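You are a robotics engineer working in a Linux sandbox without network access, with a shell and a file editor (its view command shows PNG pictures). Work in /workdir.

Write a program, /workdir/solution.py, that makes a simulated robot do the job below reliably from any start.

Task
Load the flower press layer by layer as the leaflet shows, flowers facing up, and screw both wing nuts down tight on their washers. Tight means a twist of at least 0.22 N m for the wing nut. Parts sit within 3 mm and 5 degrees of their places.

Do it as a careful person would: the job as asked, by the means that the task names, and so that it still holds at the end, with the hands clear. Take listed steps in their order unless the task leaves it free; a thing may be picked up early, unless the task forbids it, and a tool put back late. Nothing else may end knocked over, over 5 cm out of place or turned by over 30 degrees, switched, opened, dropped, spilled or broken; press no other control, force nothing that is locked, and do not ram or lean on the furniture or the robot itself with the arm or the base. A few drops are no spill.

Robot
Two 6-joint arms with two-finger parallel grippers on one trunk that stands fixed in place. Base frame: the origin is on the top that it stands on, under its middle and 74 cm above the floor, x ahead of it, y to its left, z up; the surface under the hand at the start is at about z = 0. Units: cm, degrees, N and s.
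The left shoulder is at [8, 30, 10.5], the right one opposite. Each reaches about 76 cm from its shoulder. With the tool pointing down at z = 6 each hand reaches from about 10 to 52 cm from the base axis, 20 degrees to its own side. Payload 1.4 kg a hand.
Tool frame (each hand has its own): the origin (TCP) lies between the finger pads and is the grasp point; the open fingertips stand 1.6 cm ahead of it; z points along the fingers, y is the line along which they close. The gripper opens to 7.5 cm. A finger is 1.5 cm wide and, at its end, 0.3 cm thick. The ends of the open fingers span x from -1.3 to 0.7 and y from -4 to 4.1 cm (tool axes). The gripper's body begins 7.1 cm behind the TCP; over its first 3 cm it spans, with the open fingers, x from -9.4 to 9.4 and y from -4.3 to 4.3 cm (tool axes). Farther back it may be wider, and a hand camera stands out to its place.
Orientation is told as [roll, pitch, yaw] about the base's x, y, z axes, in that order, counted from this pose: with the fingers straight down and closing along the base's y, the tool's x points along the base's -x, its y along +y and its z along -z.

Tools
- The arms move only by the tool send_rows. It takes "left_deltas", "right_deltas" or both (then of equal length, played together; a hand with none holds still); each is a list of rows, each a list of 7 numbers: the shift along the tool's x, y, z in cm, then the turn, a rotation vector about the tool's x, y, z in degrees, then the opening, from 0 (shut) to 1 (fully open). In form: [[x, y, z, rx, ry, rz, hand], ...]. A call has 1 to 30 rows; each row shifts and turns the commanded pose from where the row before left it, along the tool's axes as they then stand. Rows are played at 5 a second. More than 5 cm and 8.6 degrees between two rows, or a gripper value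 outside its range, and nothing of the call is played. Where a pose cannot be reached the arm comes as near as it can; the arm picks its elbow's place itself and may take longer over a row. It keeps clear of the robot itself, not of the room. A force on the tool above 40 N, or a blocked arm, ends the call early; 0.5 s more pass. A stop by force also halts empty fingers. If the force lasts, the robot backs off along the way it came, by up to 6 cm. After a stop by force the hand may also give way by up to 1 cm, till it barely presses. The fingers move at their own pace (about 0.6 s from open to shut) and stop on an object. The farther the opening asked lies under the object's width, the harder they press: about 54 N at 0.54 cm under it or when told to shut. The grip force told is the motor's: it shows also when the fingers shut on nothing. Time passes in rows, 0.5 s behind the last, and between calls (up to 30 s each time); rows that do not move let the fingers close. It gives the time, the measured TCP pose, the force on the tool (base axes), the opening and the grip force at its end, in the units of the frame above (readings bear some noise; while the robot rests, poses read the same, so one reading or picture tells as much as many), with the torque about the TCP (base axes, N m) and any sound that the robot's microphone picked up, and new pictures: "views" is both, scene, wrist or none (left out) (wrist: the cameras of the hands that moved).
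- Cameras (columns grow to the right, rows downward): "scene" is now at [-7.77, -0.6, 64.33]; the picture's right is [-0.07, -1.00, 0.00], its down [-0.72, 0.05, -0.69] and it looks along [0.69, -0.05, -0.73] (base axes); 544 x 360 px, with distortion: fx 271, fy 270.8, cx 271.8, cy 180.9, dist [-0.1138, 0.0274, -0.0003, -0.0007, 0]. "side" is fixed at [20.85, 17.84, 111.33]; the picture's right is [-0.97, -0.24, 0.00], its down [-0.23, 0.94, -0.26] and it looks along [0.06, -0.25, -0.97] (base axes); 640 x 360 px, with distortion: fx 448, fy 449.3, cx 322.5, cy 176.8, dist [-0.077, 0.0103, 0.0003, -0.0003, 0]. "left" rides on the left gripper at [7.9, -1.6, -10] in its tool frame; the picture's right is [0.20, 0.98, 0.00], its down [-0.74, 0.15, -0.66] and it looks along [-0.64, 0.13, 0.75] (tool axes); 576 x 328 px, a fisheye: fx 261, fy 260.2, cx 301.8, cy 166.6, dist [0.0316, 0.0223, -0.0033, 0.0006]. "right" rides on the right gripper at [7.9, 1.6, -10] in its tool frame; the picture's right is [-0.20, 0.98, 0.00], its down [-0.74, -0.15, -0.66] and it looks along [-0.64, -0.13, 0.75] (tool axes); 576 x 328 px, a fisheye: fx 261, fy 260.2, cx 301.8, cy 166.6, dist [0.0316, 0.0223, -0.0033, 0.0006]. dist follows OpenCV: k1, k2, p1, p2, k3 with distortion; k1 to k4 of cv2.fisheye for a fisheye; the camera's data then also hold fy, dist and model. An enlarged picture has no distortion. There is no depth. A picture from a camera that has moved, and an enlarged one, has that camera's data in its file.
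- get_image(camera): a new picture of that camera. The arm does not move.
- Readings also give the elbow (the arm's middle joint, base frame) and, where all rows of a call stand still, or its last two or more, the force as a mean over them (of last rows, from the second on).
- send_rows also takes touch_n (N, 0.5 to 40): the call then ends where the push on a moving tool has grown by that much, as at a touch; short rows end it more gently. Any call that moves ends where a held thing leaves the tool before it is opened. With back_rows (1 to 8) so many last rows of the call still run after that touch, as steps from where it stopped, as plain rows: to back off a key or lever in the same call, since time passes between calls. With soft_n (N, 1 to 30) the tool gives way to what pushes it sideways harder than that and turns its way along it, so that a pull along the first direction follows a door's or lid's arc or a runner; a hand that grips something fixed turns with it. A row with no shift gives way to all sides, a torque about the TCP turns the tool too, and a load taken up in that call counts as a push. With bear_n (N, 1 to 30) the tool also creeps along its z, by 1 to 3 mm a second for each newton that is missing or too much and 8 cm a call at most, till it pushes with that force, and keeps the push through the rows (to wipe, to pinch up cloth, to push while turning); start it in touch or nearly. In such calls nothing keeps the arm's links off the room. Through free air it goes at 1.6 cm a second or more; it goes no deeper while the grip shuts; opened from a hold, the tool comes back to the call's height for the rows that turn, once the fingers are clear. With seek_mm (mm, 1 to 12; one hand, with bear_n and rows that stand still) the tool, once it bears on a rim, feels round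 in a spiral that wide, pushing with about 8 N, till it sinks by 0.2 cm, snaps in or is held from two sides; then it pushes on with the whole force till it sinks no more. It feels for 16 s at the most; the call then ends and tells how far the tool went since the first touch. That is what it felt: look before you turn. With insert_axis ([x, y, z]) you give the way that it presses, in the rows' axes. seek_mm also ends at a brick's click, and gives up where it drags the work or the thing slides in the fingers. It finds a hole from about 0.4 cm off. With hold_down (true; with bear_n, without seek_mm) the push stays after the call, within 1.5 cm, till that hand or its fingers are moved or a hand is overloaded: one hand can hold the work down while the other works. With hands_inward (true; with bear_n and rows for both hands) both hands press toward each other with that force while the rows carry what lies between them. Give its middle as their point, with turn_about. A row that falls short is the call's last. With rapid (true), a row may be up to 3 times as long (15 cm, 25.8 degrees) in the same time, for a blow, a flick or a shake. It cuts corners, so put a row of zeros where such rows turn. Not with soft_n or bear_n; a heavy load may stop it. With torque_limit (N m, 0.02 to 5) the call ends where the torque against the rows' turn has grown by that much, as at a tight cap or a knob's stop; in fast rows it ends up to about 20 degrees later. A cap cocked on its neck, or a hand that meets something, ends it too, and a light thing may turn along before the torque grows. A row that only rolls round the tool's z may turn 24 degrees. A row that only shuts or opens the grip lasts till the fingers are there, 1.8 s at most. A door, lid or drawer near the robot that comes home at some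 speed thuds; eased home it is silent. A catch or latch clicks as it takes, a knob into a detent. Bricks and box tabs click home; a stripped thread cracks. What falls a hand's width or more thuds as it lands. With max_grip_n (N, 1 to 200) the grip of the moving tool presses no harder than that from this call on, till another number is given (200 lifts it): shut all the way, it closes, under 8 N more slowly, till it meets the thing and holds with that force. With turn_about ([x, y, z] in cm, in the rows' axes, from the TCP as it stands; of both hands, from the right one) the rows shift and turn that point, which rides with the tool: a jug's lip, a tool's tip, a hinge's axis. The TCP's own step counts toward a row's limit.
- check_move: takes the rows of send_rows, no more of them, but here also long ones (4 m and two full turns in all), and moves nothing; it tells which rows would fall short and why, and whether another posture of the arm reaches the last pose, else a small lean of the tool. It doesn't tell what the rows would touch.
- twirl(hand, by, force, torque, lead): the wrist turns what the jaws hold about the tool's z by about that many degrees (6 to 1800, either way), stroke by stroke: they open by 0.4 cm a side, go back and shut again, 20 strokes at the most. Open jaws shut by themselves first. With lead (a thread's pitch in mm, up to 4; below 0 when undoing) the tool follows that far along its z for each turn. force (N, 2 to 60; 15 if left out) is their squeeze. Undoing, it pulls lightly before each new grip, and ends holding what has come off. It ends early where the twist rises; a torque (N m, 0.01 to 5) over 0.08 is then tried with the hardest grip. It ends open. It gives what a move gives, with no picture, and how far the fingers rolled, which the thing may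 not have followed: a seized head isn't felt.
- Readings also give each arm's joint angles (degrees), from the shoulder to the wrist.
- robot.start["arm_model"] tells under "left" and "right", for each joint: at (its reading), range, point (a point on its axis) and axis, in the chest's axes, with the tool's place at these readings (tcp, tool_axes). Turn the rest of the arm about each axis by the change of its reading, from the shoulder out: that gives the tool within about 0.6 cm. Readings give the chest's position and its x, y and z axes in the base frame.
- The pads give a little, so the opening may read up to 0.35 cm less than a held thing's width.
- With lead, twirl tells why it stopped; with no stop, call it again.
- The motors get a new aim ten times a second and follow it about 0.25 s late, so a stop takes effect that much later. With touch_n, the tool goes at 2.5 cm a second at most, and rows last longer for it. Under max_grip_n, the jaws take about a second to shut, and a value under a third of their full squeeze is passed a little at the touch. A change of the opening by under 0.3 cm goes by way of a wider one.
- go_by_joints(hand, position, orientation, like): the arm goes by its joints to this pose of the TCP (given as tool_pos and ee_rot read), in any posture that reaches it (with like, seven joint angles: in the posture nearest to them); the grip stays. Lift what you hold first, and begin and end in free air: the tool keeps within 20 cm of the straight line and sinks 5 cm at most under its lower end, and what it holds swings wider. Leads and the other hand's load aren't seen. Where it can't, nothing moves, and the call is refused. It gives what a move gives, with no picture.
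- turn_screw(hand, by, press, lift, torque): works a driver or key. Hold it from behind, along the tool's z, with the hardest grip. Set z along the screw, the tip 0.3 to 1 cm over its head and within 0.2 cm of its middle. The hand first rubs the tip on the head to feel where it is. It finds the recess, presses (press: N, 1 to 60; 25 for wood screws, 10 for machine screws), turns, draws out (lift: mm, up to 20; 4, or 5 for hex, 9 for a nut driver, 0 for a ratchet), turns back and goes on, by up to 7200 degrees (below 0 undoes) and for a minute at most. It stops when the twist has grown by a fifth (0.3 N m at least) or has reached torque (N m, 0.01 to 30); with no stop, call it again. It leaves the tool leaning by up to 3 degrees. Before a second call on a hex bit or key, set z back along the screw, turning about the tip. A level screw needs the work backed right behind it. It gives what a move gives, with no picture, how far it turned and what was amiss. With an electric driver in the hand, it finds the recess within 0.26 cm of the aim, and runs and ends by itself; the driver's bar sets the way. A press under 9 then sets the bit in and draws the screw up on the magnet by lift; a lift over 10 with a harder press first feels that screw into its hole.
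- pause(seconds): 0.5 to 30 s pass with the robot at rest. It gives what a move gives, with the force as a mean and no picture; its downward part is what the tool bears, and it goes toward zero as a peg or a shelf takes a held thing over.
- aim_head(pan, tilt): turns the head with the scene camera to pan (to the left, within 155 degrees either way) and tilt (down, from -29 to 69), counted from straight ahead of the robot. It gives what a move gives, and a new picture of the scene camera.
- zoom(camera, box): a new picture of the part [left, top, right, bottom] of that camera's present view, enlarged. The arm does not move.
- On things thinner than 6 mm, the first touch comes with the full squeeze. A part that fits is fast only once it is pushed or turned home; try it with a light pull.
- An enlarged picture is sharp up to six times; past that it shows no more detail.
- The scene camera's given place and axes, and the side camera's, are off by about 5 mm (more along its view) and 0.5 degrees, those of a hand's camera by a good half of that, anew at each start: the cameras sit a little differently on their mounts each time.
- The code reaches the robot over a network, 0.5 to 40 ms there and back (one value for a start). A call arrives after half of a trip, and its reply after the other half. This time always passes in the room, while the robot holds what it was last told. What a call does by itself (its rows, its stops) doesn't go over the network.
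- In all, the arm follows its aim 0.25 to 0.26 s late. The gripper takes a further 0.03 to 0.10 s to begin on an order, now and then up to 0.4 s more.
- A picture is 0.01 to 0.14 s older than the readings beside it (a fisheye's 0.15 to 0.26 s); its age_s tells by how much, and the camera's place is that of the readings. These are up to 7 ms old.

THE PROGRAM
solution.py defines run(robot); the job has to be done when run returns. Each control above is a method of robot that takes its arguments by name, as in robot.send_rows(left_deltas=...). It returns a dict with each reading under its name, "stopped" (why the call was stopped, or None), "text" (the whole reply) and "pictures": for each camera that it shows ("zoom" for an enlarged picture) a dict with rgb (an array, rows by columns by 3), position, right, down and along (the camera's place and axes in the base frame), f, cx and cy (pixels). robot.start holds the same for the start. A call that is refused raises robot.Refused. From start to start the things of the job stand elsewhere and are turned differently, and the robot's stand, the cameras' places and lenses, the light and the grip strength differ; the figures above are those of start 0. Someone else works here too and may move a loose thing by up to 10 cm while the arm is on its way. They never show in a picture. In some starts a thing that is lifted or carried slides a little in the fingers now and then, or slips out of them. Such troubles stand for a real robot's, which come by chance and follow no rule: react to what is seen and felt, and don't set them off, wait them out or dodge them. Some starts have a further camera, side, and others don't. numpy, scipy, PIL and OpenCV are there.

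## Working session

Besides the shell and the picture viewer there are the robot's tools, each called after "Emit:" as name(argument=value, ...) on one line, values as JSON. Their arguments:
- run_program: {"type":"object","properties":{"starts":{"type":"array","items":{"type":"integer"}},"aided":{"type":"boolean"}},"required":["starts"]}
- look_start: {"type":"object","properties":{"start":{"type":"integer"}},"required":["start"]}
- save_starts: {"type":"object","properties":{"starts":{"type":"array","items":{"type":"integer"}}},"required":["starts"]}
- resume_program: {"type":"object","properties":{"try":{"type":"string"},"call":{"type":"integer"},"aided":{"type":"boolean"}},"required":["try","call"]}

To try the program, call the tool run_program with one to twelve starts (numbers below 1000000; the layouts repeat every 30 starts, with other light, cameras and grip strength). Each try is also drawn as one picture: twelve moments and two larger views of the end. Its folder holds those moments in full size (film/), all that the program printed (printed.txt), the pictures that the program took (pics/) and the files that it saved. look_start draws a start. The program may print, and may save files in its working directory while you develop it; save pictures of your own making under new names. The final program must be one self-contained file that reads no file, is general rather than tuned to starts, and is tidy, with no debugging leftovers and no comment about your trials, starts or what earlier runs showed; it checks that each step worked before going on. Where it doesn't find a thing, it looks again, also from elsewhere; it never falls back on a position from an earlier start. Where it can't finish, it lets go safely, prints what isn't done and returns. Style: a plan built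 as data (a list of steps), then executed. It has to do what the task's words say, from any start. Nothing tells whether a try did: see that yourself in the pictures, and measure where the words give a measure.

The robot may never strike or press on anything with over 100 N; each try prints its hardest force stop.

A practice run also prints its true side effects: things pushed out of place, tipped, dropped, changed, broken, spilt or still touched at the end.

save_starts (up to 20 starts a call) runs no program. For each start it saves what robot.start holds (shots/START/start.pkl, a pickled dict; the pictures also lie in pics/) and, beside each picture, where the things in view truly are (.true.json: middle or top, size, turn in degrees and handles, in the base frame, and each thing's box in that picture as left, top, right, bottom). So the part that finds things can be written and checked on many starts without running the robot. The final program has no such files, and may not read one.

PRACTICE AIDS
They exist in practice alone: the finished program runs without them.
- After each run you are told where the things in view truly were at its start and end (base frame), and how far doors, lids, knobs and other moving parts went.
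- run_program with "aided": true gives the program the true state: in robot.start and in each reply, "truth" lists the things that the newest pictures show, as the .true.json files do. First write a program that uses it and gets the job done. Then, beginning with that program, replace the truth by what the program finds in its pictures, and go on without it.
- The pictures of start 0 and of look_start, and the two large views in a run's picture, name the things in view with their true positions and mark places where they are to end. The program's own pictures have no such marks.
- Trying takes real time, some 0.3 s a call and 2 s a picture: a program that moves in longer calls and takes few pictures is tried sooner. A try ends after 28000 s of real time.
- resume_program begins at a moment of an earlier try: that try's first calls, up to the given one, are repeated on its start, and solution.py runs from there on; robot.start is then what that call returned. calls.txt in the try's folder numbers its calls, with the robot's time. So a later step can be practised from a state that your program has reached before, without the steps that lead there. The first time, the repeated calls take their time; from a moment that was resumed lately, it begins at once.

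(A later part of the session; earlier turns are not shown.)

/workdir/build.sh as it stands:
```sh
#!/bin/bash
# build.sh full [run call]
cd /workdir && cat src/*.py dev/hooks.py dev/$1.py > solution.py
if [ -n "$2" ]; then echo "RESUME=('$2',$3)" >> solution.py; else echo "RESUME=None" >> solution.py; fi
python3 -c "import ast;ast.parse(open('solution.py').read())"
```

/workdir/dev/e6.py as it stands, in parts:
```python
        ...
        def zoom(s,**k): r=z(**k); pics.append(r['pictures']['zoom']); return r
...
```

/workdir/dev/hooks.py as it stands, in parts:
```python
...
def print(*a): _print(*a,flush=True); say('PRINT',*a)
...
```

Emit:
resume_program(try="029_start7", call=345, aided=true)

```text
start 7: the program crashed; ended at 574 s after 8 calls; force stops 0; side effects: none; picture: runs/031_start7/film.png
truly, at the start (base frame, cm): press card middle [30.7, 22.5, 2.8], turned -90.0 degrees; yellow flower sheet middle [38.9, -28.5, 2.8], turned -90.0 degrees; white blotter middle [38.9, 22.5, 2.8], turned -90.0 degrees; press card middle [22.5, -28.5, 2.8], turned -90.0 degrees; blue flower sheet middle [22.5, 22.5, 2.8], turned -90.0 degrees; white blotter middle [47.1, 22.5, 2.8], turned -90.0 degrees; press plate middle [30.7, -28.5, 3.2], turned -90.0 degrees; press washer middle [26.5, 0.0, 2.9], turned -90.0 degrees; press washer middle [26.5, -6.0, 2.9], turned -90.0 degrees; wing nut middle [23.9, 5.4, 2.9], turned 73.0 degrees; wing nut middle [13.3, -16.6, 0.6], turned 113.0 degrees; flower press leaflet middle [63.0, 27.0, 13.3], turned -90.0 degrees; yellow painting shirt middle [62.1, -18.9, 3.8], its own corners (two of the hem, then the upper outer ends) [[64.4, -15.9, 0.5], [63.4, -21.7, 0.5], [65.3, -28.4, 0.5],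 [57.8, -13.9, 0.5]], the middle of its top edge [61.7, -22.4, 6.4], 18% lying open; washing basket middle [62.7, -20.0, 3.0], turned -90.0 degrees; press base middle [37.5, -3.0, 5.1], turned -90.0 degrees; drawing board middle [34.5, -3.0, 1.5], turned -90.0 degrees
truly, at the end (base frame, cm): press card middle [37.6, -2.9, 4.0], turned -90.0 degrees; yellow flower sheet middle [37.6, -2.9, 4.4], turned -90.0 degrees; white blotter middle [37.6, -2.9, 4.8], turned -90.0 degrees; press card middle [37.6, -3.0, 5.2], turned -90.0 degrees; blue flower sheet middle [37.5, -2.8, 5.6], turned -90.0 degrees; white blotter middle [37.6, -3.0, 5.9], turned -90.0 degrees; press plate middle [37.5, -2.9, 6.7], turned -90.0 degrees; press washer middle [37.5, 4.3, 7.5], turned -90.0 degrees; press washer middle [37.6, -10.2, 7.5], turned -90.0 degrees; wing nut middle [21.0, 0.5, 2.9], turned 62.0 degrees; wing nut middle [31.0, 10.4, 2.4], turned 48.0 degrees; drawing board middle [34.5, -3.0, 1.5], turned -90.0 degrees; press base middle [37.5, -2.9, 5.1], turned -90.0 degrees; flower press leaflet middle [63.0, 27.0, 13.3], turned -90.0 degrees; yellow painting shirt middle [62.1, -18.9, 3.8], its own corners (two of the hem, then the upper outer ends) [[64.4, -15.9, 0.5], [63.4, -21.7, 0.5], [65.3, -28.4, 0.5], [57.8, -13.9, 0.5]], the middle of its top edge [61.7, -22.4, 6.4], 18% lying open
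Traceback (most recent call last):
  File "solution.py", line 1963, in run
    job.recover()
    ~~~~~~~~~~~^^
  File "solution.py", line 1564, in recover
    self.give_back(arm)
    ~~~~~~~~~~~~~~^^^^^
  File "solution.py", line 1475, in give_back
    self.travel(arm, shifted(self.grasp.tool, 2 * Z))
    ~~~~~~~~~~~^^^^^^^^^^^^^^^^^^^^^^^^^^^^^^^^^^^^^^
  File "solution.py", line 1324, in travel
    raise Trouble(f"the {arm.side} arm did not get through")
<run_path>.Trouble: the right arm did not get through
```

```bash
cd /workdir/runs/031_start7; cut -c1-400 log.txt; ls; python3 -c "
import cv2,numpy as np,glob
ims=[cv2.resize(cv2.imread(f),(500,333)) for f in sorted(glob.glob('s3*.jpg'))]
while len(ims)%3: ims.append(ims[0]*0)
cv2.imwrite('/workdir/tmp/v.jpg',np.vstack([np.hstack(ims[i:i+3]) for i in range(0,len(ims),3)]))"
```

```text
[345] look r nut True o[  0.49 693.64] o[  0.55 758.71] m0.66 o[   0.57 1316.36] tool [ 0.94 -0.46  0.47 -1.43 -1.87  0.26] part [-5.94 12.52  5.69] tilt 118.17 bolt [ 7.89 -2.81] err  press [-0.    0.02  0.08]
[346] send_rows right_deltas [29.07, 11.09, 5.13] [-1.0, 8.0, -36.6] [52.6, 49.2, 0.0, 53.2, 78.8, 82.0, 89.1] gap 3.86 F [3.1, 3.3, -0.3] [('wing nut', [21.0, 0.5, 2.9]), ('wing nut', [29.6, 10.5, 3.4]), ('press base', [37.5, -2.9, 5.1])]
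[346]     clock: 567.2 | left_tool_pos: [35.02, 32.69, 12.97] | left_ee_rot: [-0.6, -4.6, -2.4] | left_ft_force: [-1.2, -0.7, -1.0] | left_mean force: [-1.93, -0.25, -0.86] | left_torque: [0.01, -0.05, 0.02] | left_finger_gap: 5.7 | left_gripper_force: 0.1 | left_joint angles: [-4.9, 9.6, 0.0, 92.5, 73.5, 88.9, -7.2] | left_el
[347] send_rows right_deltas [29.29, 10.94, 4.2] [-0.5, 8.2, -36.8] [52.2, 48.5, 0.0, 56.6, 75.5, 81.8, 88.9] gap 3.86 F [3.2, 4.5, 0.6] [('wing nut', [21.0, 0.5, 2.9]), ('wing nut', [29.6, 10.5, 2.5]), ('press base', [37.5, -2.9, 5.1])]
[347]     clock: 569.6 | left_tool_pos: [35.03, 32.7, 12.97] | left_ee_rot: [-0.5, -4.6, -2.4] | left_ft_force: [-2.4, -0.7, -1.0] | left_mean force: [-1.8, -0.39, -0.82] | left_torque: [0.0, -0.03, 0.0] | left_finger_gap: 5.7 | left_gripper_force: 0.1 | left_joint angles: [-4.9, 9.6, 0.0, 92.4, 73.5, 88.9, -7.3] | left_elbow:
[348] send_rows left_deltas [29.34, 10.99, 4.2] [-0.3, 8.2, -36.8] [52.1, 48.4, 0.0, 56.7, 75.3, 81.8, 88.9] gap 3.86 F [3.1, 4.2, 0.0] [('wing nut', [21.0, 0.5, 2.9]), ('wing nut', [29.6, 10.6, 2.5]), ('press base', [37.5, -2.9, 5.1])]
[348]     clock: 571.1 | left_tool_pos: [35.03, 32.68, 12.98] | left_ee_rot: [-0.5, -4.6, -2.5] | left_ft_force: [-1.7, 0.0, -1.3] | left_mean force: [-1.73, -0.18, -1.08] | left_torque: [-0.04, -0.03, 0.0] | left_finger_gap: 5.7 | left_gripper_force: 0.1 | left_joint angles: [-4.8, 9.7, 0.0, 92.4, 73.5, 88.9, -7.2] | left_elb
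[349] STOPPED send_rows stopped in row 10 (right hand): the held thing left the tool; the commanded pose is now the measured one
[349] send_rows right_deltas [28.86, 9.23, 14.09] [4.9, 7.2, -45.1] [51.9, 35.6, 0.0, 55.8, 82.8, 83.5, 97.6] gap 1.02 F [-2.6, -2.7, -1.0] [('wing nut', [21.0, 0.5, 2.9]), ('wing nut', [31.0, 10.4, 2.4]), ('press base', [37.5, -2.9, 5.1])]
[349]     clock: 573.6 | left_tool_pos: [35.1, 32.63, 13.0] | left_ee_rot: [-0.6, -4.7, -2.4] | left_ft_force: [-0.2, -0.5, 1.1] | left_torque: [0.0, 0.0, 0.0] | left_finger_gap: 5.7 | left_gripper_force: 0.1 | left_joint angles: [-4.8, 9.6, 0.0, 92.4, 73.4, 88.8, -7.2] | left_elbow: [12.41, 30.5, 36.52] | right_tool_pos: [28.
calls.txt
film
film.png
log.txt
o0345_nut.jpg
pics
printed.txt
s346.jpg
s347.jpg
s348.jpg
s349.jpg
solution.py
```

View /workdir/tmp/v.jpg

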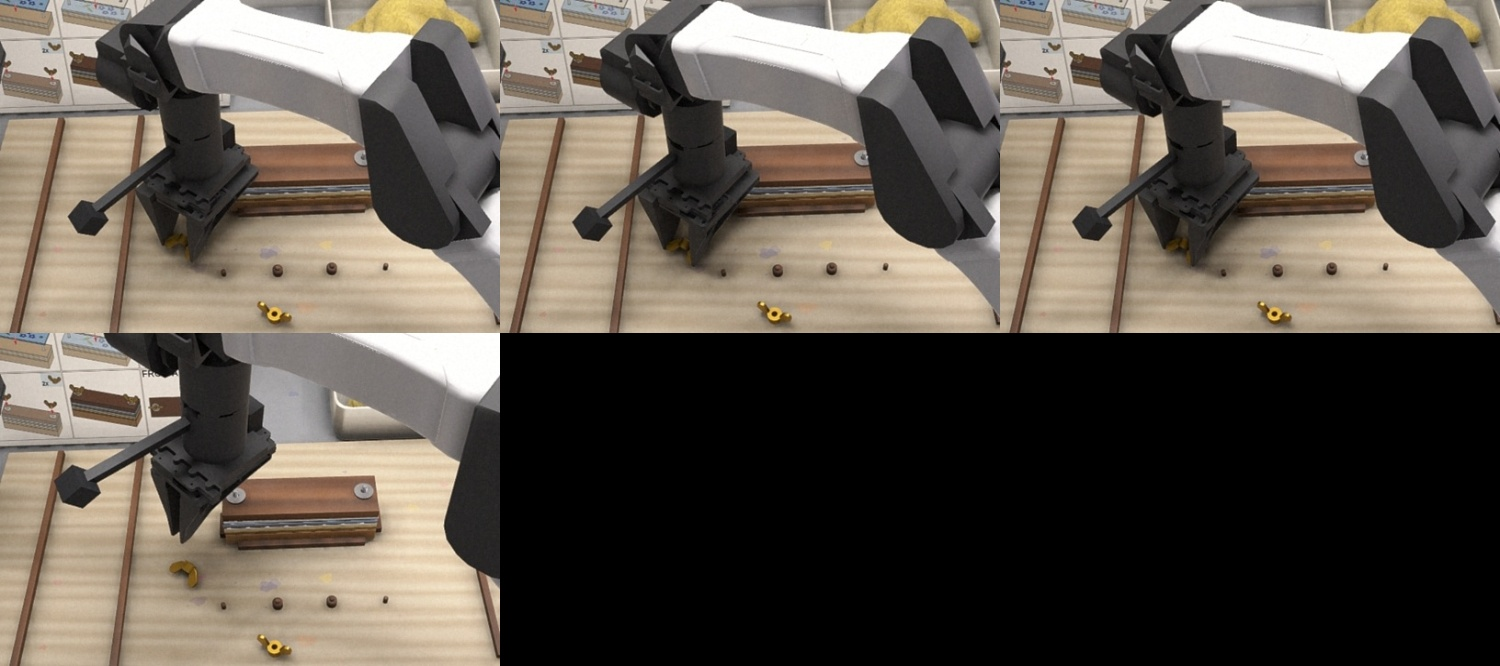

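```bash
cd /workdir; cat > dev/probe.py <<'EOF'
def run(robot):
    print(robot.start['text'][:1500])
    z=robot.zoom(camera='scene',box=[130,70,370,230]); cv2.imwrite('s1.jpg',z['pictures']['zoom']['rgb'][...,::-1])
    z=robot.get_image(camera='right'); cv2.imwrite('s2.jpg',z['pictures']['right']['rgb'][...,::-1])
EOF
./build.sh probe
```

```text
(no output)
```

```bash
cd /workdir && ls && wc -l src/*.py && cat build.sh && cat src/a_base.py src/b_shapes.py
```

```text
build.sh
dev
pics
runs
sh2.sh
shots
show.sh
solution.py
src
src_bak1
src_bak2
src_bak3
start0
tmp
  114 src/a_base.py
  181 src/b_shapes.py
  201 src/c_vision.py
  307 src/d_kin.py
  216 src/e_find.py
  243 src/f_place.py
  216 src/g_job.py
  354 src/h_job.py
 1832 total
#!/bin/bash
# build.sh full [run call]
cd /workdir && cat src/*.py dev/hooks.py dev/$1.py > solution.py
if [ -n "$2" ]; then echo "RESUME=('$2',$3)" >> solution.py; else echo "RESUME=None" >> solution.py; fi
python3 -c "import ast;ast.parse(open('solution.py').read())"
"""Loads the flower press as its leaflet shows and screws both wing nuts tight.

Lengths are in cm and angles in degrees. The working frame is the drawing board's: its origin is
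on the table under the press, its y axis runs along the press. Poses are 4 x 4 matrices.
"""
import collections
import functools
import heapq
import itertools

import cv2
import numpy as np
from scipy import ndimage, optimize, spatial

X, Y, Z = np.eye(3)
DOWN = np.diag([-1.0, 1.0, -1.0])


class Trouble(Exception):
    """A step did not work out."""


# ---------------------------------------------------------------- poses

def turn(vector):
    return cv2.Rodrigues(np.radians(np.asarray(vector, float)))[0]


def turn_of(matrix):
    sine = (matrix - matrix.T)[[2, 0, 1], [1, 2, 0]] / 2
    cosine = (np.trace(matrix) - 1) / 2
    if cosine < -0.9:
        return np.degrees(cv2.Rodrigues(np.ascontiguousarray(matrix))[0].ravel())
    size = np.linalg.norm(sine) + 1e-15
    return np.degrees(sine / size * np.arctan2(size, cosine))


def squared(matrix):
    u, _, v = np.linalg.svd(np.asarray(matrix, float))
    return u @ v


def pose(place=(0, 0, 0), axes=np.eye(3)):
    result = np.eye(4)
    result[:3, :3], result[:3, 3] = axes, place
    return result


def inverse(p):
    return pose(-p[:3, :3].T @ p[:3, 3], p[:3, :3].T)


def carry(p, points):
    return np.asarray(points, float) @ p[:3, :3].T + p[:3, 3]


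def nudged(p, step):
    """The pose shifted by step[:3] and turned about its own origin by step[3:]."""
    return pose(p[:3, 3] + step[:3], turn(step[3:6]) @ p[:3, :3])


def shifted(p, shift):
    return pose(p[:3, 3] + shift, p[:3, :3])


def step_to(target, start):
    return np.r_[target[:3, 3] - start[:3, 3], turn_of(target[:3, :3] @ start[:3, :3].T)]


def heading(vector):
    return np.degrees(np.arctan2(vector[1], vector[0]))


def slope(p):
    """The angle between the pose's z axis and the vertical."""
    return np.degrees(np.arccos(np.clip(p[2, 2], -1, 1)))


def wrapped(angle, period=360):
    return (angle + period / 2) % period - period / 2


def length(vector):
    return np.linalg.norm(vector, axis=-1)


def unit(vector):
    return vector / (length(vector)[..., None] + 1e-12)


def grid(*spans):
    """All combinations of values, each span given as (reach, step) or as 0."""
    values = [np.arange(-round(s[0] / s[1]), round(s[0] / s[1]) + 1) * s[1] if s else [0.0] for s in spans]
    return np.array(list(itertools.product(*values)))


class Frame:
    """A pose relative to a parent frame, or to the board."""

    def __init__(self, local, parent=None):
        self.local, self.parent = local, parent

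    @property
    def world(self):
        return self.local if self.parent is None else self.parent.world @ self.local

    @property
    def place(self):
        return self.world[:3, 3]

    def attach(self, parent):
        self.local = self.world if parent is None else inverse(parent.world) @ self.world
        self.parent = parent


# ---------------------------------------------------------------- shapes of the things

def line(start, end, spacing=0.3, trim=0.12):
    """Points along an edge, and the step from each to the next."""
    start, end = np.array(start, float), np.array(end, float)
    span = length(end - start)
    count = max(1, int(span / spacing))
    margin = min(0.5, max(trim / span, 0.5 / count))
    return start + np.linspace(margin, 1 - margin, count)[:, None] * (end - start), np.tile((end - start) / count, (count, 1))


def ring(middle, radius, count=20):
    angle = np.arange(count) * 2 * np.pi / count
    out = np.c_[np.cos(angle), np.sin(angle), 0 * angle]
    return middle + radius * out, np.cross(Z, out) * radius * 2 * np.pi / count


def joined(pieces):
    return tuple(np.concatenate(column) for column in zip(*pieces))


def box(one, other):
    return np.array(list(itertools.product(*zip(one, other))), float)


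def post(x, y, radius, foot, top, sides=16):
    return np.vstack([ring(np.array([x, y, z]), radius, sides)[0] for z in (foot, top)])


class Shape:
    """Convex solids, each given by its corners, and the level rims (x, y, z, radius) of holes."""

    def __init__(self, solids, rims=(), spacing=0.3):
        self.solids, self.corners = solids, np.vstack(solids)
        self.rims = [ring(np.array(rim[:3]), rim[3], 20) for rim in rims]
        planes, edges = [], []
        for solid in solids:
            hull = spatial.ConvexHull(solid)
            planes.append(np.unique(hull.equations.round(6), axis=0))
            for i, j in np.argwhere(hull.neighbors > np.arange(len(hull.neighbors))[:, None]):
                faces = hull.equations[[i, hull.neighbors[i, j]]]
                cosine = faces[0, :3] @ faces[1, :3]
                if cosine < 0.9999:
                    ends = solid[np.delete(hull.simplices[i], j)]
                    points, steps = line(*ends, min(spacing, max(0.12, length(ends[1] - ends[0]) / 20)), 0.4 * spacing)
                    edges.append((points, steps, np.tile(faces, (len(points), 1, 1)), np.full(len(points), cosine < 0.5)))
        self.points, self.steps, self.faces, self.sharp = joined(edges)
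        self.planes, self.firsts = np.vstack(planes), np.cumsum([0] + [len(p) for p in planes[:-1]])
        self.middle = (self.corners.min(0) + self.corners.max(0)) / 2
        self.radius = length(self.corners - self.middle).max()

    def outline(self, eye):
        facing = (self.faces @ np.r_[eye, 1] > 0).sum(1)
        shown = (facing == 1) | ((facing == 2) & self.sharp)
        return joined([(self.points[shown], self.steps[shown])] + self.rims)

    def cast(self, points, ends):
        """At what share of its way to an end each line from a point last leaves a solid; 0 if it meets none."""
        here = points @ self.planes[:, :3].T + self.planes[:, 3] + 0.02
        rise = (ends - points) @ self.planes[:, :3].T + 1e-9
        enter = np.maximum.reduceat(np.where(rise < 0, -here / rise, 0), self.firsts, 1)
        leave = np.minimum.reduceat(np.where(rise > 0, -here / rise, 1), self.firsts, 1)
        return np.where(leave > np.maximum(enter, 0), leave, 0).max(1)

    def hides(self, points, eye):
        hidden = length(np.cross(unit(points - eye), self.middle - eye)) < self.radius
        if hidden.any():
            hidden[hidden] = self.cast(points[hidden], eye) > 0
        return hidden

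    def clearance(self, points):
        """About how far each point lies outside the solids."""
        return np.maximum.reduceat(points @ self.planes[:, :3].T + self.planes[:, 3], self.firsts, 1).min(1)


class Thing(Frame):
    def __init__(self, kind, shape, local, parent=None):
        super().__init__(local, parent)
        self.kind, self.shape = kind, shape

    @property
    def middle(self):
        return carry(self.world, self.shape.middle)


def heights(points, things):
    """The height of the highest surface at each point's x and y."""
    feet, tops = points * [1, 1, 0], np.zeros(len(points))
    for thing in things:
        into = inverse(thing.world)
        tops = np.maximum(tops, 20 * thing.shape.cast(carry(into, feet), carry(into, feet + 20 * Z)))
    return np.where(tops > 0, tops + 0.02, 0)


BOARD_TOP, RAIL_TOP, BASE_TOP, BOLT_TOP, PEG_TOP = 1.8, 2.6, 3.8, 8.5, 2.7
BOARD_BOX = np.array([[-19.49, -37.93, 0], [13.4, 37.93, BOARD_TOP]])
HALF_WIDTH, HALF_LENGTH, BOLT_Y = 2.6, 8.8, 7.3
WASHER_RADIUS, BOSS_RADIUS, BOSS_HEIGHT, WING_SPAN = 1.095, 0.75, 1.01, 4.0
WING = [(0.6, 0.2), (1.205, 0.42), (1.99, 1.305), (1.95, 1.84), (1.855, 2.045), (1.665, 2.155), (1.195, 2.125),
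        (1.065, 2.01), (0.61, 1.015)]
WING_TIPS, WING_GRIP, PITCH = np.array([[0, -1.97, 1.57], [0, 1.97, 1.57]]), 0.87, 0.1
BOSS_SIDES, BOSS_ENDS = np.array([[-BOSS_RADIUS, 0, 0.65], [BOSS_RADIUS, 0, 0.65]]), np.array([[0, 0, 0], [0, 0, 1.6]])
THICKNESS = {"card": 0.4, "yellow sheet": 0.4, "blue sheet": 0.4, "blotter": 0.4, "plate": 1.2, "washer": 0.3}


def board_shape():
    slab = box(*BOARD_BOX)
    slab[::2, :2] -= 0.17 * np.sign(slab[::2, :2])
    solids = [slab]
    for s in (-1, 1):
        solids += [post(-11, 9 * s, 0.27, BOARD_TOP, PEG_TOP - 0.07), post(-11, 3 * s, 0.55, BOARD_TOP, PEG_TOP)]
        solids += [box((2.68 * s, -7.48, BOARD_TOP), (3.48 * s, 7.48, 2.7)),
                   box((-1.56, 8.88 * s, BOARD_TOP), (1.56, 9.68 * s, 2.7))]
        solids += [box((-18.3, y - 0.38, BOARD_TOP), (12.4 if s > 0 else 4.1, y + 0.38, RAIL_TOP)) for y in (20.3 * s, 30.7 * s)]
    return Shape(solids)


def press_shape():
    return Shape([box((-HALF_WIDTH, -HALF_LENGTH, BOARD_TOP), (HALF_WIDTH, HALF_LENGTH, BASE_TOP))])


def bolts_shape():
    return Shape([np.vstack([post(0, y, 0.285, BASE_TOP, BOLT_TOP - 0.2), post(0, y, 0.18, BASE_TOP, BOLT_TOP)])
                  for y in (-BOLT_Y, BOLT_Y)], (), 0.15)


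@functools.cache
def part_shape(kind):
    """A part's origin is the middle of its underside; a nut's wings stand along its y axis."""
    if kind == "nut":
        wings = [np.array([(x, s * y, z) for y, z in WING for x in (-0.16, 0.16)]) for s in (-1, 1)]
        return Shape([post(0, 0, BOSS_RADIUS, 0, BOSS_HEIGHT, 32)] + wings, [(0, 0, z, 0.33) for z in (0, BOSS_HEIGHT)], 0.12)
    top = THICKNESS[kind]
    if kind == "washer":
        return Shape([post(0, 0, WASHER_RADIUS, 0, top, 40)], [(0, 0, top, 0.35)], 0.12)
    return Shape([box((-HALF_WIDTH, -HALF_LENGTH, 0), (HALF_WIDTH, HALF_LENGTH, top))],
                 [(0, y, top, 0.4) for y in (-BOLT_Y, BOLT_Y)])


class Fingers:
    """The silhouette of the fingers in the tool's axes, as the hand's camera sees it."""
    TIP = 1.55

    def __init__(self, gap):
        self.gap = gap

    def outline(self, eye):
        pieces = []
        for s in (-1, 1):
            tip, knee, root, front, back, heel = self.placed(s, [
                (0.62, 0.26, 1.48), (0.68, 0.71, -1.29), (0.69, 2.3, -5.1),
                (0.62, 0, 1.48), (-0.7, 0, 1.48), (-4.36, 0.13, -3)])
            pieces += [line(tip, knee, 0.15, 0.3), line(knee, root, 0.2, 0.4), line(tip, front, 0.08, 0.09),
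                       line(front, back, 0.2, 0.25), line(back, heel, 0.25, 0.5)]
        return joined(pieces)

    def placed(self, side, points):
        return (np.array(points, float) + [0, self.gap / 2, 0]) * [1, side, 1]

    def hulls(self):
        levels = [(self.TIP, -0.7, 0.28), (-1.3, -3.0, 0.72), (-5.8, -6.6, 2.65), (-7.1, -7.6, 2.7)]
        slices = [box((back, 0, z), (0.7, thick, z))[::2] for z, back, thick in levels]
        body = [box((-9.4, y, -10), (1.0, y + 3.5, -6.9)) for y in (-7, -3.5, 0, 3.5)]
        return [self.placed(s, np.vstack(pair)) for s in (-1, 1) for pair in zip(slices, slices[1:])] + body


@functools.cache
def hand_shape(gap=None):
    """The hand with its camera; given no gap, without the fingers."""
    return Shape(Fingers(gap or 0).hulls()[4 * (gap is None):] + [box((0, -3.5, -15), (9.6, 3.5, -8))])


def gap_between(one, other):
    """About how far two things are from touching."""
    into = inverse(other.world) @ one.world
    least = 3.0
    for points, shape in ((carry(into, one.shape.points), other.shape), (carry(inverse(into), other.shape.points), one.shape)):
        points = points[np.all((points > shape.corners.min(0) - least) & (points < shape.corners.max(0) + least), 1)]
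        least = min(least, shape.clearance(points).min(initial=least))
    return least
```

```bash
cd /workdir && cat src/c_vision.py src/d_kin.py
```

```text
# ---------------------------------------------------------------- pictures and model fitting

def camera_pose(picture):
    axes = np.array([picture["right"], picture["down"], picture["along"]], float).T
    return pose(picture["position"], squared(axes))


class View:
    """A picture, the frame of its camera, and a mask of what the robot hides in it."""

    def __init__(self, picture, frame):
        self.frame = frame
        self.image = picture["rgb"].astype(np.float32)
        self.size = np.array(self.image.shape[1::-1])
        self.focal = np.array([picture["f"], picture.get("fy", picture["f"])])
        self.centre = np.array([picture["cx"], picture["cy"]])
        self.model, self.dist = picture.get("model"), picture.get("dist")
        self.mask = np.zeros(self.image.shape[:2], np.uint8)
        self.maps = {}
        self.board_colour = np.array([190.0, 168.0, 138.0])

    def project(self, points):
        """Pixels of points that are given in the camera's axes."""
        k, side = self.dist, points[..., :2]
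        if self.model == "fisheye":
            radius = length(side) + 1e-9
            angle = np.minimum(np.arctan2(radius, points[..., 2]), 1.7)
            a = angle * angle
            flat = side * (angle * (1 + a * (k[0] + a * (k[1] + a * (k[2] + a * k[3])))) / radius)[..., None]
        else:
            flat = side / np.maximum(points[..., 2:], 0.1)
            if k is not None:
                x, y = flat[..., 0], flat[..., 1]
                a = np.minimum(x * x + y * y, 4)
                gain = 1 + a * (k[0] + a * (k[1] + a * k[4]))
                flat = np.stack([x * gain + 2 * k[2] * x * y + k[3] * (a + 2 * x * x),
                                 y * gain + 2 * k[3] * x * y + k[2] * (a + 2 * y * y)], -1)
        return flat * self.focal + self.centre

    def pixels(self, points, frame=None):
        to_camera = inverse(self.frame.world)
        return self.project(carry(to_camera if frame is None else to_camera @ frame.world, points))

    def sample(self, pixels, image=None):
        image = self.image if image is None else image
        where = np.clip(pixels, -1, 4000).reshape(len(pixels), -1, 2).astype(np.float32)
        values = cv2.remap(image, where, None, cv2.INTER_LINEAR, borderMode=cv2.BORDER_REPLICATE)
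        return values.reshape(*pixels.shape[:-1], -1)

    def tones(self, colours):
        """Logarithms of green, of red over green and of blue over green, all against the board's."""
        red, green, blue = np.moveaxis(np.log((colours + 3) / (self.board_colour + 3)), -1, 0)
        return np.stack([green, red - green, blue - green], -1)

    def shows(self, pixels):
        inside = np.all((pixels > 3) & (pixels < self.size - 4), -1)
        at = np.clip(pixels, 0, self.size - 1).astype(int)
        return inside & (self.mask[at[..., 1], at[..., 0]] == 0)

    def hide(self, points, frame=None, margin=2):
        """Masks the convex hull of the points."""
        hull = cv2.convexHull(np.clip(self.pixels(points, frame), -9000, 9000).astype(np.int32))
        cv2.fillConvexPoly(self.mask, hull, 1)
        cv2.polylines(self.mask, [hull], True, 1, 2 * margin)

    def edge_maps(self, blur):
        """Capped edge strength across each of eight directions."""
        if blur not in self.maps:
            smooth = cv2.GaussianBlur(self.image, (0, 0), 1.0)
            gx, gy = cv2.Sobel(smooth, -1, 1, 0) / 8, cv2.Sobel(smooth, -1, 0, 1) / 8
            xx, xy, yy = (gx * gx).sum(2), (gx * gy).sum(2), (gy * gy).sum(2)
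            maps = []
            for a in np.arange(8) * np.pi / 8:
                c, s = np.float32(np.cos(a)), np.float32(np.sin(a))
                across = np.sqrt(np.abs(c * c * xx + 2 * c * s * xy + s * s * yy))
                along = np.sqrt(np.abs(s * s * xx - 2 * c * s * xy + c * c * yy))
                strength = np.clip((across - along) / 12, 0, 1)
                strength[self.mask > 0] = 0.1
                maps.append(cv2.GaussianBlur(strength, (0, 0), blur))
            self.maps[blur] = np.array(maps)
        return self.maps[blur]


class Trace:
    """The stretches of a thing's outline that a view should show."""

    def __init__(self, view, thing, others):
        self.view, self.thing = view, thing
        eye = view.frame.place
        points, steps = thing.shape.outline(carry(inverse(thing.world), eye))
        at = view.pixels(points, thing)
        seen = view.shows(at)
        for other in others:
            if seen.any():
                into = inverse(other.world)
                seen[seen] = ~other.shape.hides(carry(into @ thing.world, points[seen]), carry(into, eye))
        self.points, self.at = points[seen], at[seen]
        self.lengthwise = np.abs(unit(steps[seen])[:, 1]) > 0.9
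        along = (view.pixels(self.points + 0.05 * steps[seen], thing) - self.at) * 20
        self.weight = np.minimum(length(along) / 3, 1)
        self.along = unit(along)
        self.normal = self.along[:, ::-1] * [-1, 1]

    def snap(self, reach):
        """Finds, across the outline, the clearest edge within so many pixels."""
        offsets = np.arange(-reach - 3, reach + 3.01, 0.5)
        lines = (self.at[:, None, None] + offsets[:, None, None] * self.normal[:, None, None]
                 + np.array([-1.0, 0, 1.0])[:, None] * self.along[:, None, None])
        profile = self.view.sample(lines).mean(2)
        strength = length(ndimage.gaussian_filter1d(profile, 1.6, axis=1, order=1)) * 2
        peak = np.zeros(strength.shape, bool)
        peak[:, 1:-1] = (strength[:, 1:-1] >= strength[:, :-2]) & (strength[:, 1:-1] > strength[:, 2:])
        worth = peak * np.sqrt(strength) * np.exp(-0.5 * (offsets / reach) ** 2) * (np.abs(offsets) <= reach)
        best, row = np.clip(worth.argmax(1), 1, len(offsets) - 2), np.arange(len(self.at))
        before, top, after = (strength[row, best + i] for i in (-1, 0, 1))
        offset = offsets[best] + 0.5 * np.clip(0.5 * (before - after) / (before - 2 * top + after - 1e-9), -1, 1)
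        self.edge = self.at + offset[:, None] * self.normal
        self.trust = self.weight * np.clip(top / 3 - 1, 0, 1) * (np.abs(offset) <= reach) * self.view.shows(self.edge)

    def misses(self):
        return ((self.view.pixels(self.points, self.thing) - self.edge) * self.normal).sum(1)


def traces_of(views, things, others):
    traces = [Trace(view, thing, others) for view in views for thing in things]
    return [trace for trace in traces if len(trace.points) > 2]


def search(views, things, frame, steps, others=(), blur=1.5):
    """Moves the frame by that one of the steps which lays the outlines best on edges."""
    traces, start = traces_of(views, things, others), frame.local
    scores = np.zeros(len(steps))
    for trace in traces:
        stride = max(1, len(trace.points) * len(steps) // 400000, int(0.7 / trace.weight.mean()))
        trace.points, trace.weight = trace.points[::stride], trace.weight[::stride] * stride
        trace.bin = np.round(np.arctan2(*trace.normal[::stride].T[::-1]) / (np.pi / 8)).astype(int) % 8
    candidates = [nudged(start, step) for step in steps]
    placed = {}
    for used in {t.thing for t in traces} | {t.view.frame for t in traces}:
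        worlds = []
        for frame.local in candidates if depends(used, frame) else [start]:
            worlds.append(used.world)
        placed[used] = np.array(worlds)
    for trace in traces:
        into = np.linalg.inv(placed[trace.view.frame]) @ placed[trace.thing]
        at = trace.view.project(trace.points @ into[:, :3, :3].transpose(0, 2, 1) + into[:, None, :3, 3])
        at = np.clip(np.rint(at), 0, trace.view.size - 1).astype(int)
        scores += trace.view.edge_maps(blur)[trace.bin, at[..., 1], at[..., 0]] @ trace.weight
    frame.local = candidates[int(scores.argmax())] if traces else start
    return scores.max() / (sum(trace.weight.sum() for trace in traces) + 1e-9)


def depends(frame, ancestor):
    return frame is not None and (frame is ancestor or depends(frame.parent, ancestor))


def fit(views, things, free, others=(), reaches=(6, 4, 3, 2, 2), expected=None):
    """Adjusts the free frames, {frame: spreads}, until the outlines lie on edges.

    Returns each thing's agreement with the views.
    """
    expected = {frame: frame.local for frame in free} | (expected or {})
    spread = np.concatenate([np.asarray(s, float) for s in free.values()]) + 1e-4
    traces = []
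    for reach in reaches:
        traces = traces_of(views, things, others)
        if not traces:
            break
        for trace in traces:
            trace.snap(reach)
        misses = [trace.misses() for trace in traces]
        columns = []
        for frame in free:
            start = frame.local
            moved = [depends(t.thing, frame) != depends(t.view.frame, frame) for t in traces]
            for axis in np.eye(6):
                frame.local = nudged(start, 1e-3 * axis)
                columns.append(np.concatenate([(t.misses() - miss) * 1e3 if moves else 0 * miss
                                               for t, miss, moves in zip(traces, misses, moved)]))
            frame.local = start
        jacobian, miss = np.array(columns).T, np.concatenate(misses)
        trust = np.concatenate([trace.trust for trace in traces])
        off = np.concatenate([step_to(frame.local, expected[frame]) for frame in free])
        step = np.zeros(len(off))
        for scale in reach * np.array([0.6, 0.45, 0.3, 0.25, 0.25]):
            weight = trust / (1 + ((miss + jacobian @ step) / scale) ** 2) / (1 + scale ** 2)
            normal = jacobian.T @ (jacobian * weight[:, None]) + np.diag(spread ** -2)
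            step = -np.linalg.solve(normal, jacobian.T @ (weight * miss) + off / spread ** 2)
        for frame, part in zip(free, step.reshape(-1, 6)):
            frame.local = nudged(frame.local, part)
    return {thing: agreement([trace for trace in traces if trace.thing is thing]) for thing in things}


def agreement(traces):
    """The share of an outline that lies on edges, lengthwise or crosswise if that is less, and how much of it shows."""
    if not traces:
        return 0.0, 0.0
    met, shown, lengthwise = joined([(t.trust * (np.abs(t.misses()) < 1.2), t.weight, t.lengthwise) for t in traces])
    shares = [met[group].sum() / shown[group].sum() for group in (lengthwise, ~lengthwise) if shown[group].sum() > 12]
    return min(shares, default=0.0), shown.sum()

# ---------------------------------------------------------------- arms

JOINTS = [0, 1, 3, 4, 5, 6]


def read_pose(reply, side):
    roll, pitch, yaw = reply[side + "_ee_rot"]
    return pose(reply[side + "_tool_pos"], turn(Z * yaw) @ turn(Y * pitch) @ turn(X * roll) @ DOWN)


class Chain:
    """The arm's kinematics in the robot's base frame."""

    def __init__(self, model, chest):
        self.home, self.limits = np.array(model["at"])[JOINTS], np.array(model["range"])[JOINTS]
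        self.points, self.axes = np.array(model["point"])[JOINTS] + chest, unit(np.array(model["axis"])[JOINTS])
        self.tool = pose(np.array(model["tcp"]) + chest, squared(np.array(model["tool_axes"]).T))

    def links(self, angles):
        """The tool's pose, and a point on each joint's axis with that axis."""
        rotation, shift, points, axes = np.eye(3), np.zeros(3), [], []
        for axis, point, angle in zip(self.axes, self.points, angles - self.home):
            points.append(rotation @ point + shift)
            axes.append(rotation @ axis)
            rotation = rotation @ turn(axis * angle)
            shift = points[-1] - rotation @ point
        return pose(shift, rotation) @ self.tool, np.array(points), np.array(axes)

    def forward(self, angles):
        return self.links(angles)[0]

    def jacobian(self, angles):
        tool, points, axes = self.links(angles)
        return tool, np.vstack([np.radians(np.cross(axes, tool[:3, 3] - points)).T, axes.T])

    def solve(self, target, angles):
        """Joint angles near the given ones that reach the pose, limits aside; None if there are none."""
        for _ in range(30):
            tool, jacobian = self.jacobian(angles)
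            miss = step_to(target, tool)
            if np.abs(miss).max() < 1e-3:
                return angles
            step = np.linalg.solve(jacobian.T @ jacobian + 1e-4 * np.eye(6), jacobian.T @ miss)
            angles = angles + step * min(1, 25 / np.abs(step).max())
        return None

    def guess(self, target):
        """A posture with the elbow up that faces the pose and is rolled like it."""
        wrist = carry(target, [-4.5, 0, -16]) - self.points[0]
        angles = np.array([heading(wrist) * np.sign(self.axes[0, 2]), 25, 85, 65, 90, 0])
        tool, _, axes = self.links(angles)
        angles[5] = wrapped(heading(target[:3, 1]) - heading(tool[:3, 1])) * np.sign(axes[5, 2])
        return angles

    def room(self, angles):
        """The least distance of a joint from its limit."""
        return np.minimum(angles - self.limits[:, 0], self.limits[:, 1] - angles).min()


class Calibration:
    """Learns from the hand camera's fixes how far the true joint angles lie from those read."""
    PLAY = np.array([0.25, 0.03, 0.03, 0.06, 0.12, 0.1])

    def __init__(self):
        self.angles, self.ways, self.errors, self.gains = (np.zeros((0, 6)) for _ in range(4))

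    def likeness(self, angles, way):
        apart = ((angles - self.angles) * [1, 1, 1, 1, 1, 0.4]) ** 2
        smooth = 9 + 0.5 * np.exp(-apart.sum(1) / 5000) + 0.03 * np.exp(-apart.sum(1) / 300)
        return smooth[:, None] + (0.5 * self.PLAY) ** 2 * way * self.ways

    def add(self, angles, way, true_angles):
        self.angles, self.ways = np.vstack([self.angles, angles]), np.vstack([self.ways, way])
        self.errors = np.vstack([self.errors, true_angles - angles + self.PLAY * way])
        likeness = np.array([self.likeness(a, w) for a, w in zip(self.angles, self.ways)])
        noise = 0.01 * np.eye(len(self.angles))
        self.gains = np.array([np.linalg.solve(likeness[..., j] + noise, self.errors[:, j]) for j in range(6)]).T

    def offset(self, angles, way):
        return (self.likeness(angles, way) * self.gains).sum(0) - self.PLAY * way


class Arm:
    """Moves one hand through poses on the board, making up for its joints' friction and play."""
    LAG = np.array([[-0.5, -1.6, -0.7, -1.0, -0.75, -0.65], [0.45, 1.05, 0.55, 0.7, 0.6, 0.6]])
    RUN_UP = np.array([0.8, 0.7, 0.7, 0.7, 1.2, 1.2])
    MARGIN = 2.5

    def __init__(self, robot, side, base):
        self.robot, self.side, self.base = robot, side, base
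        self.sign = 1 if side == "left" else -1
        self.chain = Chain(robot.start["arm_model"][side], np.array(robot.start["chest position"]))
        self.calibration = Calibration()
        self.lag, self.way, self.slip = self.LAG.copy(), np.zeros(6), np.zeros(6)
        self.tool = Frame(pose())
        mount = inverse(read_pose(robot.start, side)) @ camera_pose(robot.start["pictures"][side])
        self.camera = Frame(mount, self.tool)
        self.first_view = View(robot.start["pictures"][side], self.camera)
        self.opening, self.in_step = 1.0, False
        self.take(robot.start)
        self.aim, self.commanded = self.angles, read_pose(robot.start, side)

    def take(self, reply):
        self.reply, self.gap = reply, reply[self.side + "_finger_gap"]
        rounded = np.array(reply[self.side + "_joint angles"])[JOINTS]
        angles = self.chain.solve(read_pose(reply, self.side), rounded)
        self.angles = rounded if angles is None else angles
        self.tool.local = self.base.world @ self.chain.forward(self.true_angles())

    @property
    def shoulder(self):
        return carry(self.base.world, self.chain.points[0])

    def bearing(self, point):
        return heading(point - self.shoulder)

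    def true_angles(self):
        return self.angles + self.calibration.offset(self.angles, self.way) + self.slip

    def fix(self, seen, learn):
        """Takes the tool's pose as the camera has measured it."""
        angles = self.chain.solve(inverse(self.base.world) @ seen, self.true_angles())
        if angles is not None:
            if learn:
                self.calibration.add(self.angles, self.way, angles)
            self.slip = angles - self.angles - self.calibration.offset(self.angles, self.way)
        self.tool.local = seen

    def angles_for(self, target):
        """True joint angles for a pose of the tool with the elbow up, limits aside; None if there are none."""
        target = inverse(self.base.world) @ target
        angles = self.chain.solve(target, self.chain.guess(target))
        return None if angles is None else np.r_[angles[:5], wrapped(angles[5])]

    def room_at(self, target):
        """How many degrees the joints have to spare at this pose; negative if it is out of reach."""
        angles = self.angles_for(target)
        if angles is None:
            return -99.0
        return min(self.chain.room(angles - self.calibration.offset(angles, 0)), angles[2] - 25) - self.MARGIN

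    def nearest_angles(self, target, near=None):
        """Angles that bring the tool to the pose's place, leaning it where a joint is at its limit."""
        if near is None and (near := self.angles_for(target)) is None:
            near = self.true_angles()
        target = inverse(self.base.world) @ target
        limits = self.chain.limits + self.calibration.offset(near, 0)[:, None] + [self.MARGIN, -self.MARGIN]
        limits[2, 0] = 15
        angles = np.clip(near, *limits.T)
        weight = np.diag([1, 1, 1, 0.02, 0.02, 0.004]) @ np.kron(np.eye(2), target[:3, :3].T)
        for _ in range(15):
            tool, jacobian = self.chain.jacobian(angles)
            step = optimize.lsq_linear(weight @ jacobian, weight @ step_to(target, tool),
                                       np.clip(limits.T - angles, -10, 10), method="bvls").x
            angles = angles + step
            if np.abs(step).max() < 1e-3:
                break
        if length(self.chain.forward(angles)[:3, 3] - target[:3, 3]) > 1:
            raise Trouble(f"the {self.side} arm cannot reach far enough")
        return angles

    def path(self, targets, pace):
        """True joint angles along straight lines through the poses, about `pace` cm apart."""
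        path, start, angles = [], self.tool.local, self.true_angles()
        for target in targets:
            first, last = angles, self.nearest_angles(target)
            shift = target[:3, 3] - start[:3, 3]
            swing = max(np.abs(last - first)[[0, 5]].max(), length(step_to(target, start)[3:]))
            count = int(np.ceil(max(length(shift) / pace, swing / min(7, 5 * pace), 1e-6)))
            shares = np.arange(1, count + 1) / count
            if count > 2:
                shares = np.r_[0.4 / count, shares[:-1], 1 - 0.3 / count, 1]
            for share in shares:
                axes = (self.base.world @ self.chain.forward(first + (last - first) * share))[:3, :3]
                angles = self.nearest_angles(pose(start[:3, 3] + shift * share, axes), angles)
                path.append(angles)
            start = target
        return path

    def move(self, *targets, pace=2.0, **options):
        return self.follow(self.path(targets, pace), **options)

    def follow(self, path, free=True, wait=4, **options):
        """Plays true joint angles. In free air, the friction that shows at the end is remembered."""
        far, aims = self.true_angles(), []
        way, start_way = self.way.copy(), self.way.copy()
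        moved = np.zeros(6, bool)
        self.slip = self.slip * np.exp(-length(path[-1] - far) ** 2 / 600)
        for angles in path:
            back = ((angles - far) * way <= 0) & (np.abs(angles - far) > 0.08)
            way = np.where(back, np.sign(angles - far), way)
            ahead = (angles - far) * way > 0
            far, moved = np.where(ahead, angles, far), moved | ahead
            wanted = far - self.slip - self.calibration.offset(far - self.calibration.offset(far, way), way)
            lag = np.where(way > 0, self.lag[1], np.where(way < 0, self.lag[0], 0))
            aims.append(np.clip(wanted + lag * np.where(way == start_way, 1, 0.9), *(self.chain.limits.T + [[0.3], [-0.3]])))
        self.way = way
        reply = self.send(aims + aims[-1:] * wait, **options)
        if free and np.abs(self.aim - self.angles).max() > 3.5:
            self.lose_step()
        elif free and not reply["stopped"]:
            for j in np.nonzero(moved)[0]:
                row = int(way[j] > 0)
                mean = (self.lag[row, j] + self.aim[j] - self.angles[j]) / 2
                self.lag[row, j] = np.clip(mean, self.LAG[row, j] - 0.8, self.LAG[row, j] + 0.8)
        return reply

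    def send(self, aims, **options):
        rows = []
        for aim in aims:
            whole = inverse(self.commanded) @ self.chain.forward(aim)
            count = int(np.ceil(max(length(whole[:3, 3]) / 4.5, length(turn_of(whole[:3, :3])) / 8.2, 1e-6)))
            for i in range(1, count + 1):
                reached = self.chain.forward(self.aim + (aim - self.aim) * i / count)
                row = inverse(self.commanded) @ reached
                rows.append([*map(float, row[:3, 3]), *map(float, turn_of(row[:3, :3])), self.opening])
                self.commanded = reached
            self.aim = aim
        for first in range(0, len(rows), 30):
            self.take(self.robot.send_rows(**{self.side + "_deltas": rows[first:first + 30]}, **options))
            if self.reply["stopped"] or "would meet" in self.reply["text"]:
                self.lose_step()
                break
        return self.reply

    def lose_step(self):
        """After a stop the command is only known to lie near the reading."""
        self.aim, self.commanded, self.in_step = self.angles, self.chain.forward(self.angles), False

    def regain_step(self):
        """Makes the commanded pose known again. To be called in free air."""
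        if self.in_step:
            return
        aim = np.clip(self.angles, *(self.chain.limits.T + [[0.5], [-0.5]]))
        target = self.chain.forward(aim)
        axes = target[:3, :3] @ DOWN
        angles = np.degrees([np.arctan2(axes[2, 1], axes[2, 2]), -np.arcsin(axes[2, 0]), np.arctan2(axes[1, 0], axes[0, 0])])
        try:
            self.take(self.robot.go_by_joints(hand=self.side, position=target[:3, 3].tolist(), orientation=angles.tolist(),
                                              like=np.insert(aim, 2, 0).tolist()))
        except self.robot.Refused:
            return
        self.aim, self.commanded, self.in_step = aim, target, True

    def may_go(self, targets, margin):
        """Asks the robot whether its own body is in the way through the poses, or within some degrees of the last."""
        try:
            path = self.path(targets, 6)
        except Trouble:
            return False
        path = [path[round(i)] for i in np.linspace(0, len(path) - 1, min(len(path), 18))]
        path += list(path[-1] + margin * np.vstack([np.eye(6), -np.eye(6)]))
        poses = [self.commanded] + [self.chain.forward(a - self.calibration.offset(a, 0)) for a in path]
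        rows = [[*map(float, step[:3, 3]), *map(float, turn_of(step[:3, :3])), self.opening]
                for step in (inverse(a) @ b for a, b in zip(poses, poses[1:]))]
        return "would meet" not in self.robot.check_move(**{self.side + "_deltas": rows})["text"]

    def approach(self, target, within):
        """Comes down on a pose until the readings put the tool there. Joints stick in short moves, so each takes a run-up."""
        for _ in range(5):
            goal = self.nearest_angles(target)
            rise = self.nearest_angles(shifted(target, Z), goal) - goal
            back = 1.5 * rise + np.where(rise < -0.05, -1, 1) * self.RUN_UP
            self.follow([goal + back * share for share in (1, 1, 1, 0.5, 0)])
            miss = step_to(self.base.world @ self.chain.forward(goal), self.tool.local)
            if length(miss * [1, 1, 0.3, 0.05, 0.05, 0.1]) < within or not self.in_step:
                return
        if length(miss[:2]) > 0.35:
            self.lose_step()

    def ease(self):
        """Takes the twist off the last joint."""
        self.send([np.r_[self.aim[:5], self.angles[5]]] * 3)

    def grip(self, gap, force=None):
        """Opens or shuts the fingers to a gap in cm."""
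        self.opening = float(np.clip(gap / 7.5, 0, 1))
        self.send([self.aim] * 3, **({} if force is None else {"max_grip_n": force}))

    def view(self, picture=None):
        """A new picture of the hand's camera, with the hand itself masked."""
        view = View(picture or self.robot.get_image(camera=self.side)["pictures"][self.side], self.camera)
        for hull in Fingers(self.gap).hulls():
            view.hide(hull, self.tool, max(2, int(view.focal[0] / 130)))
        return view

    def close_view(self, point, half):
        """An enlarged picture of the hand's camera around a point."""
        edges = np.clip(self.first_view.pixels(point), half, self.first_view.size - half) + [[-half], [half]]
        return self.view(self.robot.zoom(camera=self.side, box=edges.ravel().astype(int).tolist())["pictures"]["zoom"])

    def hulls(self):
        """Convex lumps, as points on the board, that together enclose the arm."""
        _, joints, _ = self.chain.links(self.true_angles())
        joints = list(carry(self.base.world, joints[[0, 1, 2, 3]])) + [carry(self.tool.local, [-4.5, 0, z]) for z in (-18, -11)]
        ball = 4.6 * unit(grid((1, 1), (1, 1), (1, 1)))
        lumps = [np.vstack([a + ball, b + ball]) for a, b in zip(joints, joints[1:])]
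        return lumps + [carry(self.tool.local, hull) for hull in hand_shape(round(self.gap, 1)).solids]

    def find_mount(self):
        """Measures where the camera sits on the hand from how it sees the open fingers."""
        view, fingers = self.first_view, Thing("fingers", Fingers(self.gap), pose(), self.tool)
        expected = {self.camera: self.camera.local}
        search([view], [fingers], self.camera, grid((0.9, 0.1), (0.7, 0.1), 0, 0, 0, 0))
        return fit([view], [fingers], {self.camera: [0.3] * 3 + [0.2] * 3}, reaches=(6, 5, 4, 3, 2, 2), expected=expected)[fingers][0]
```

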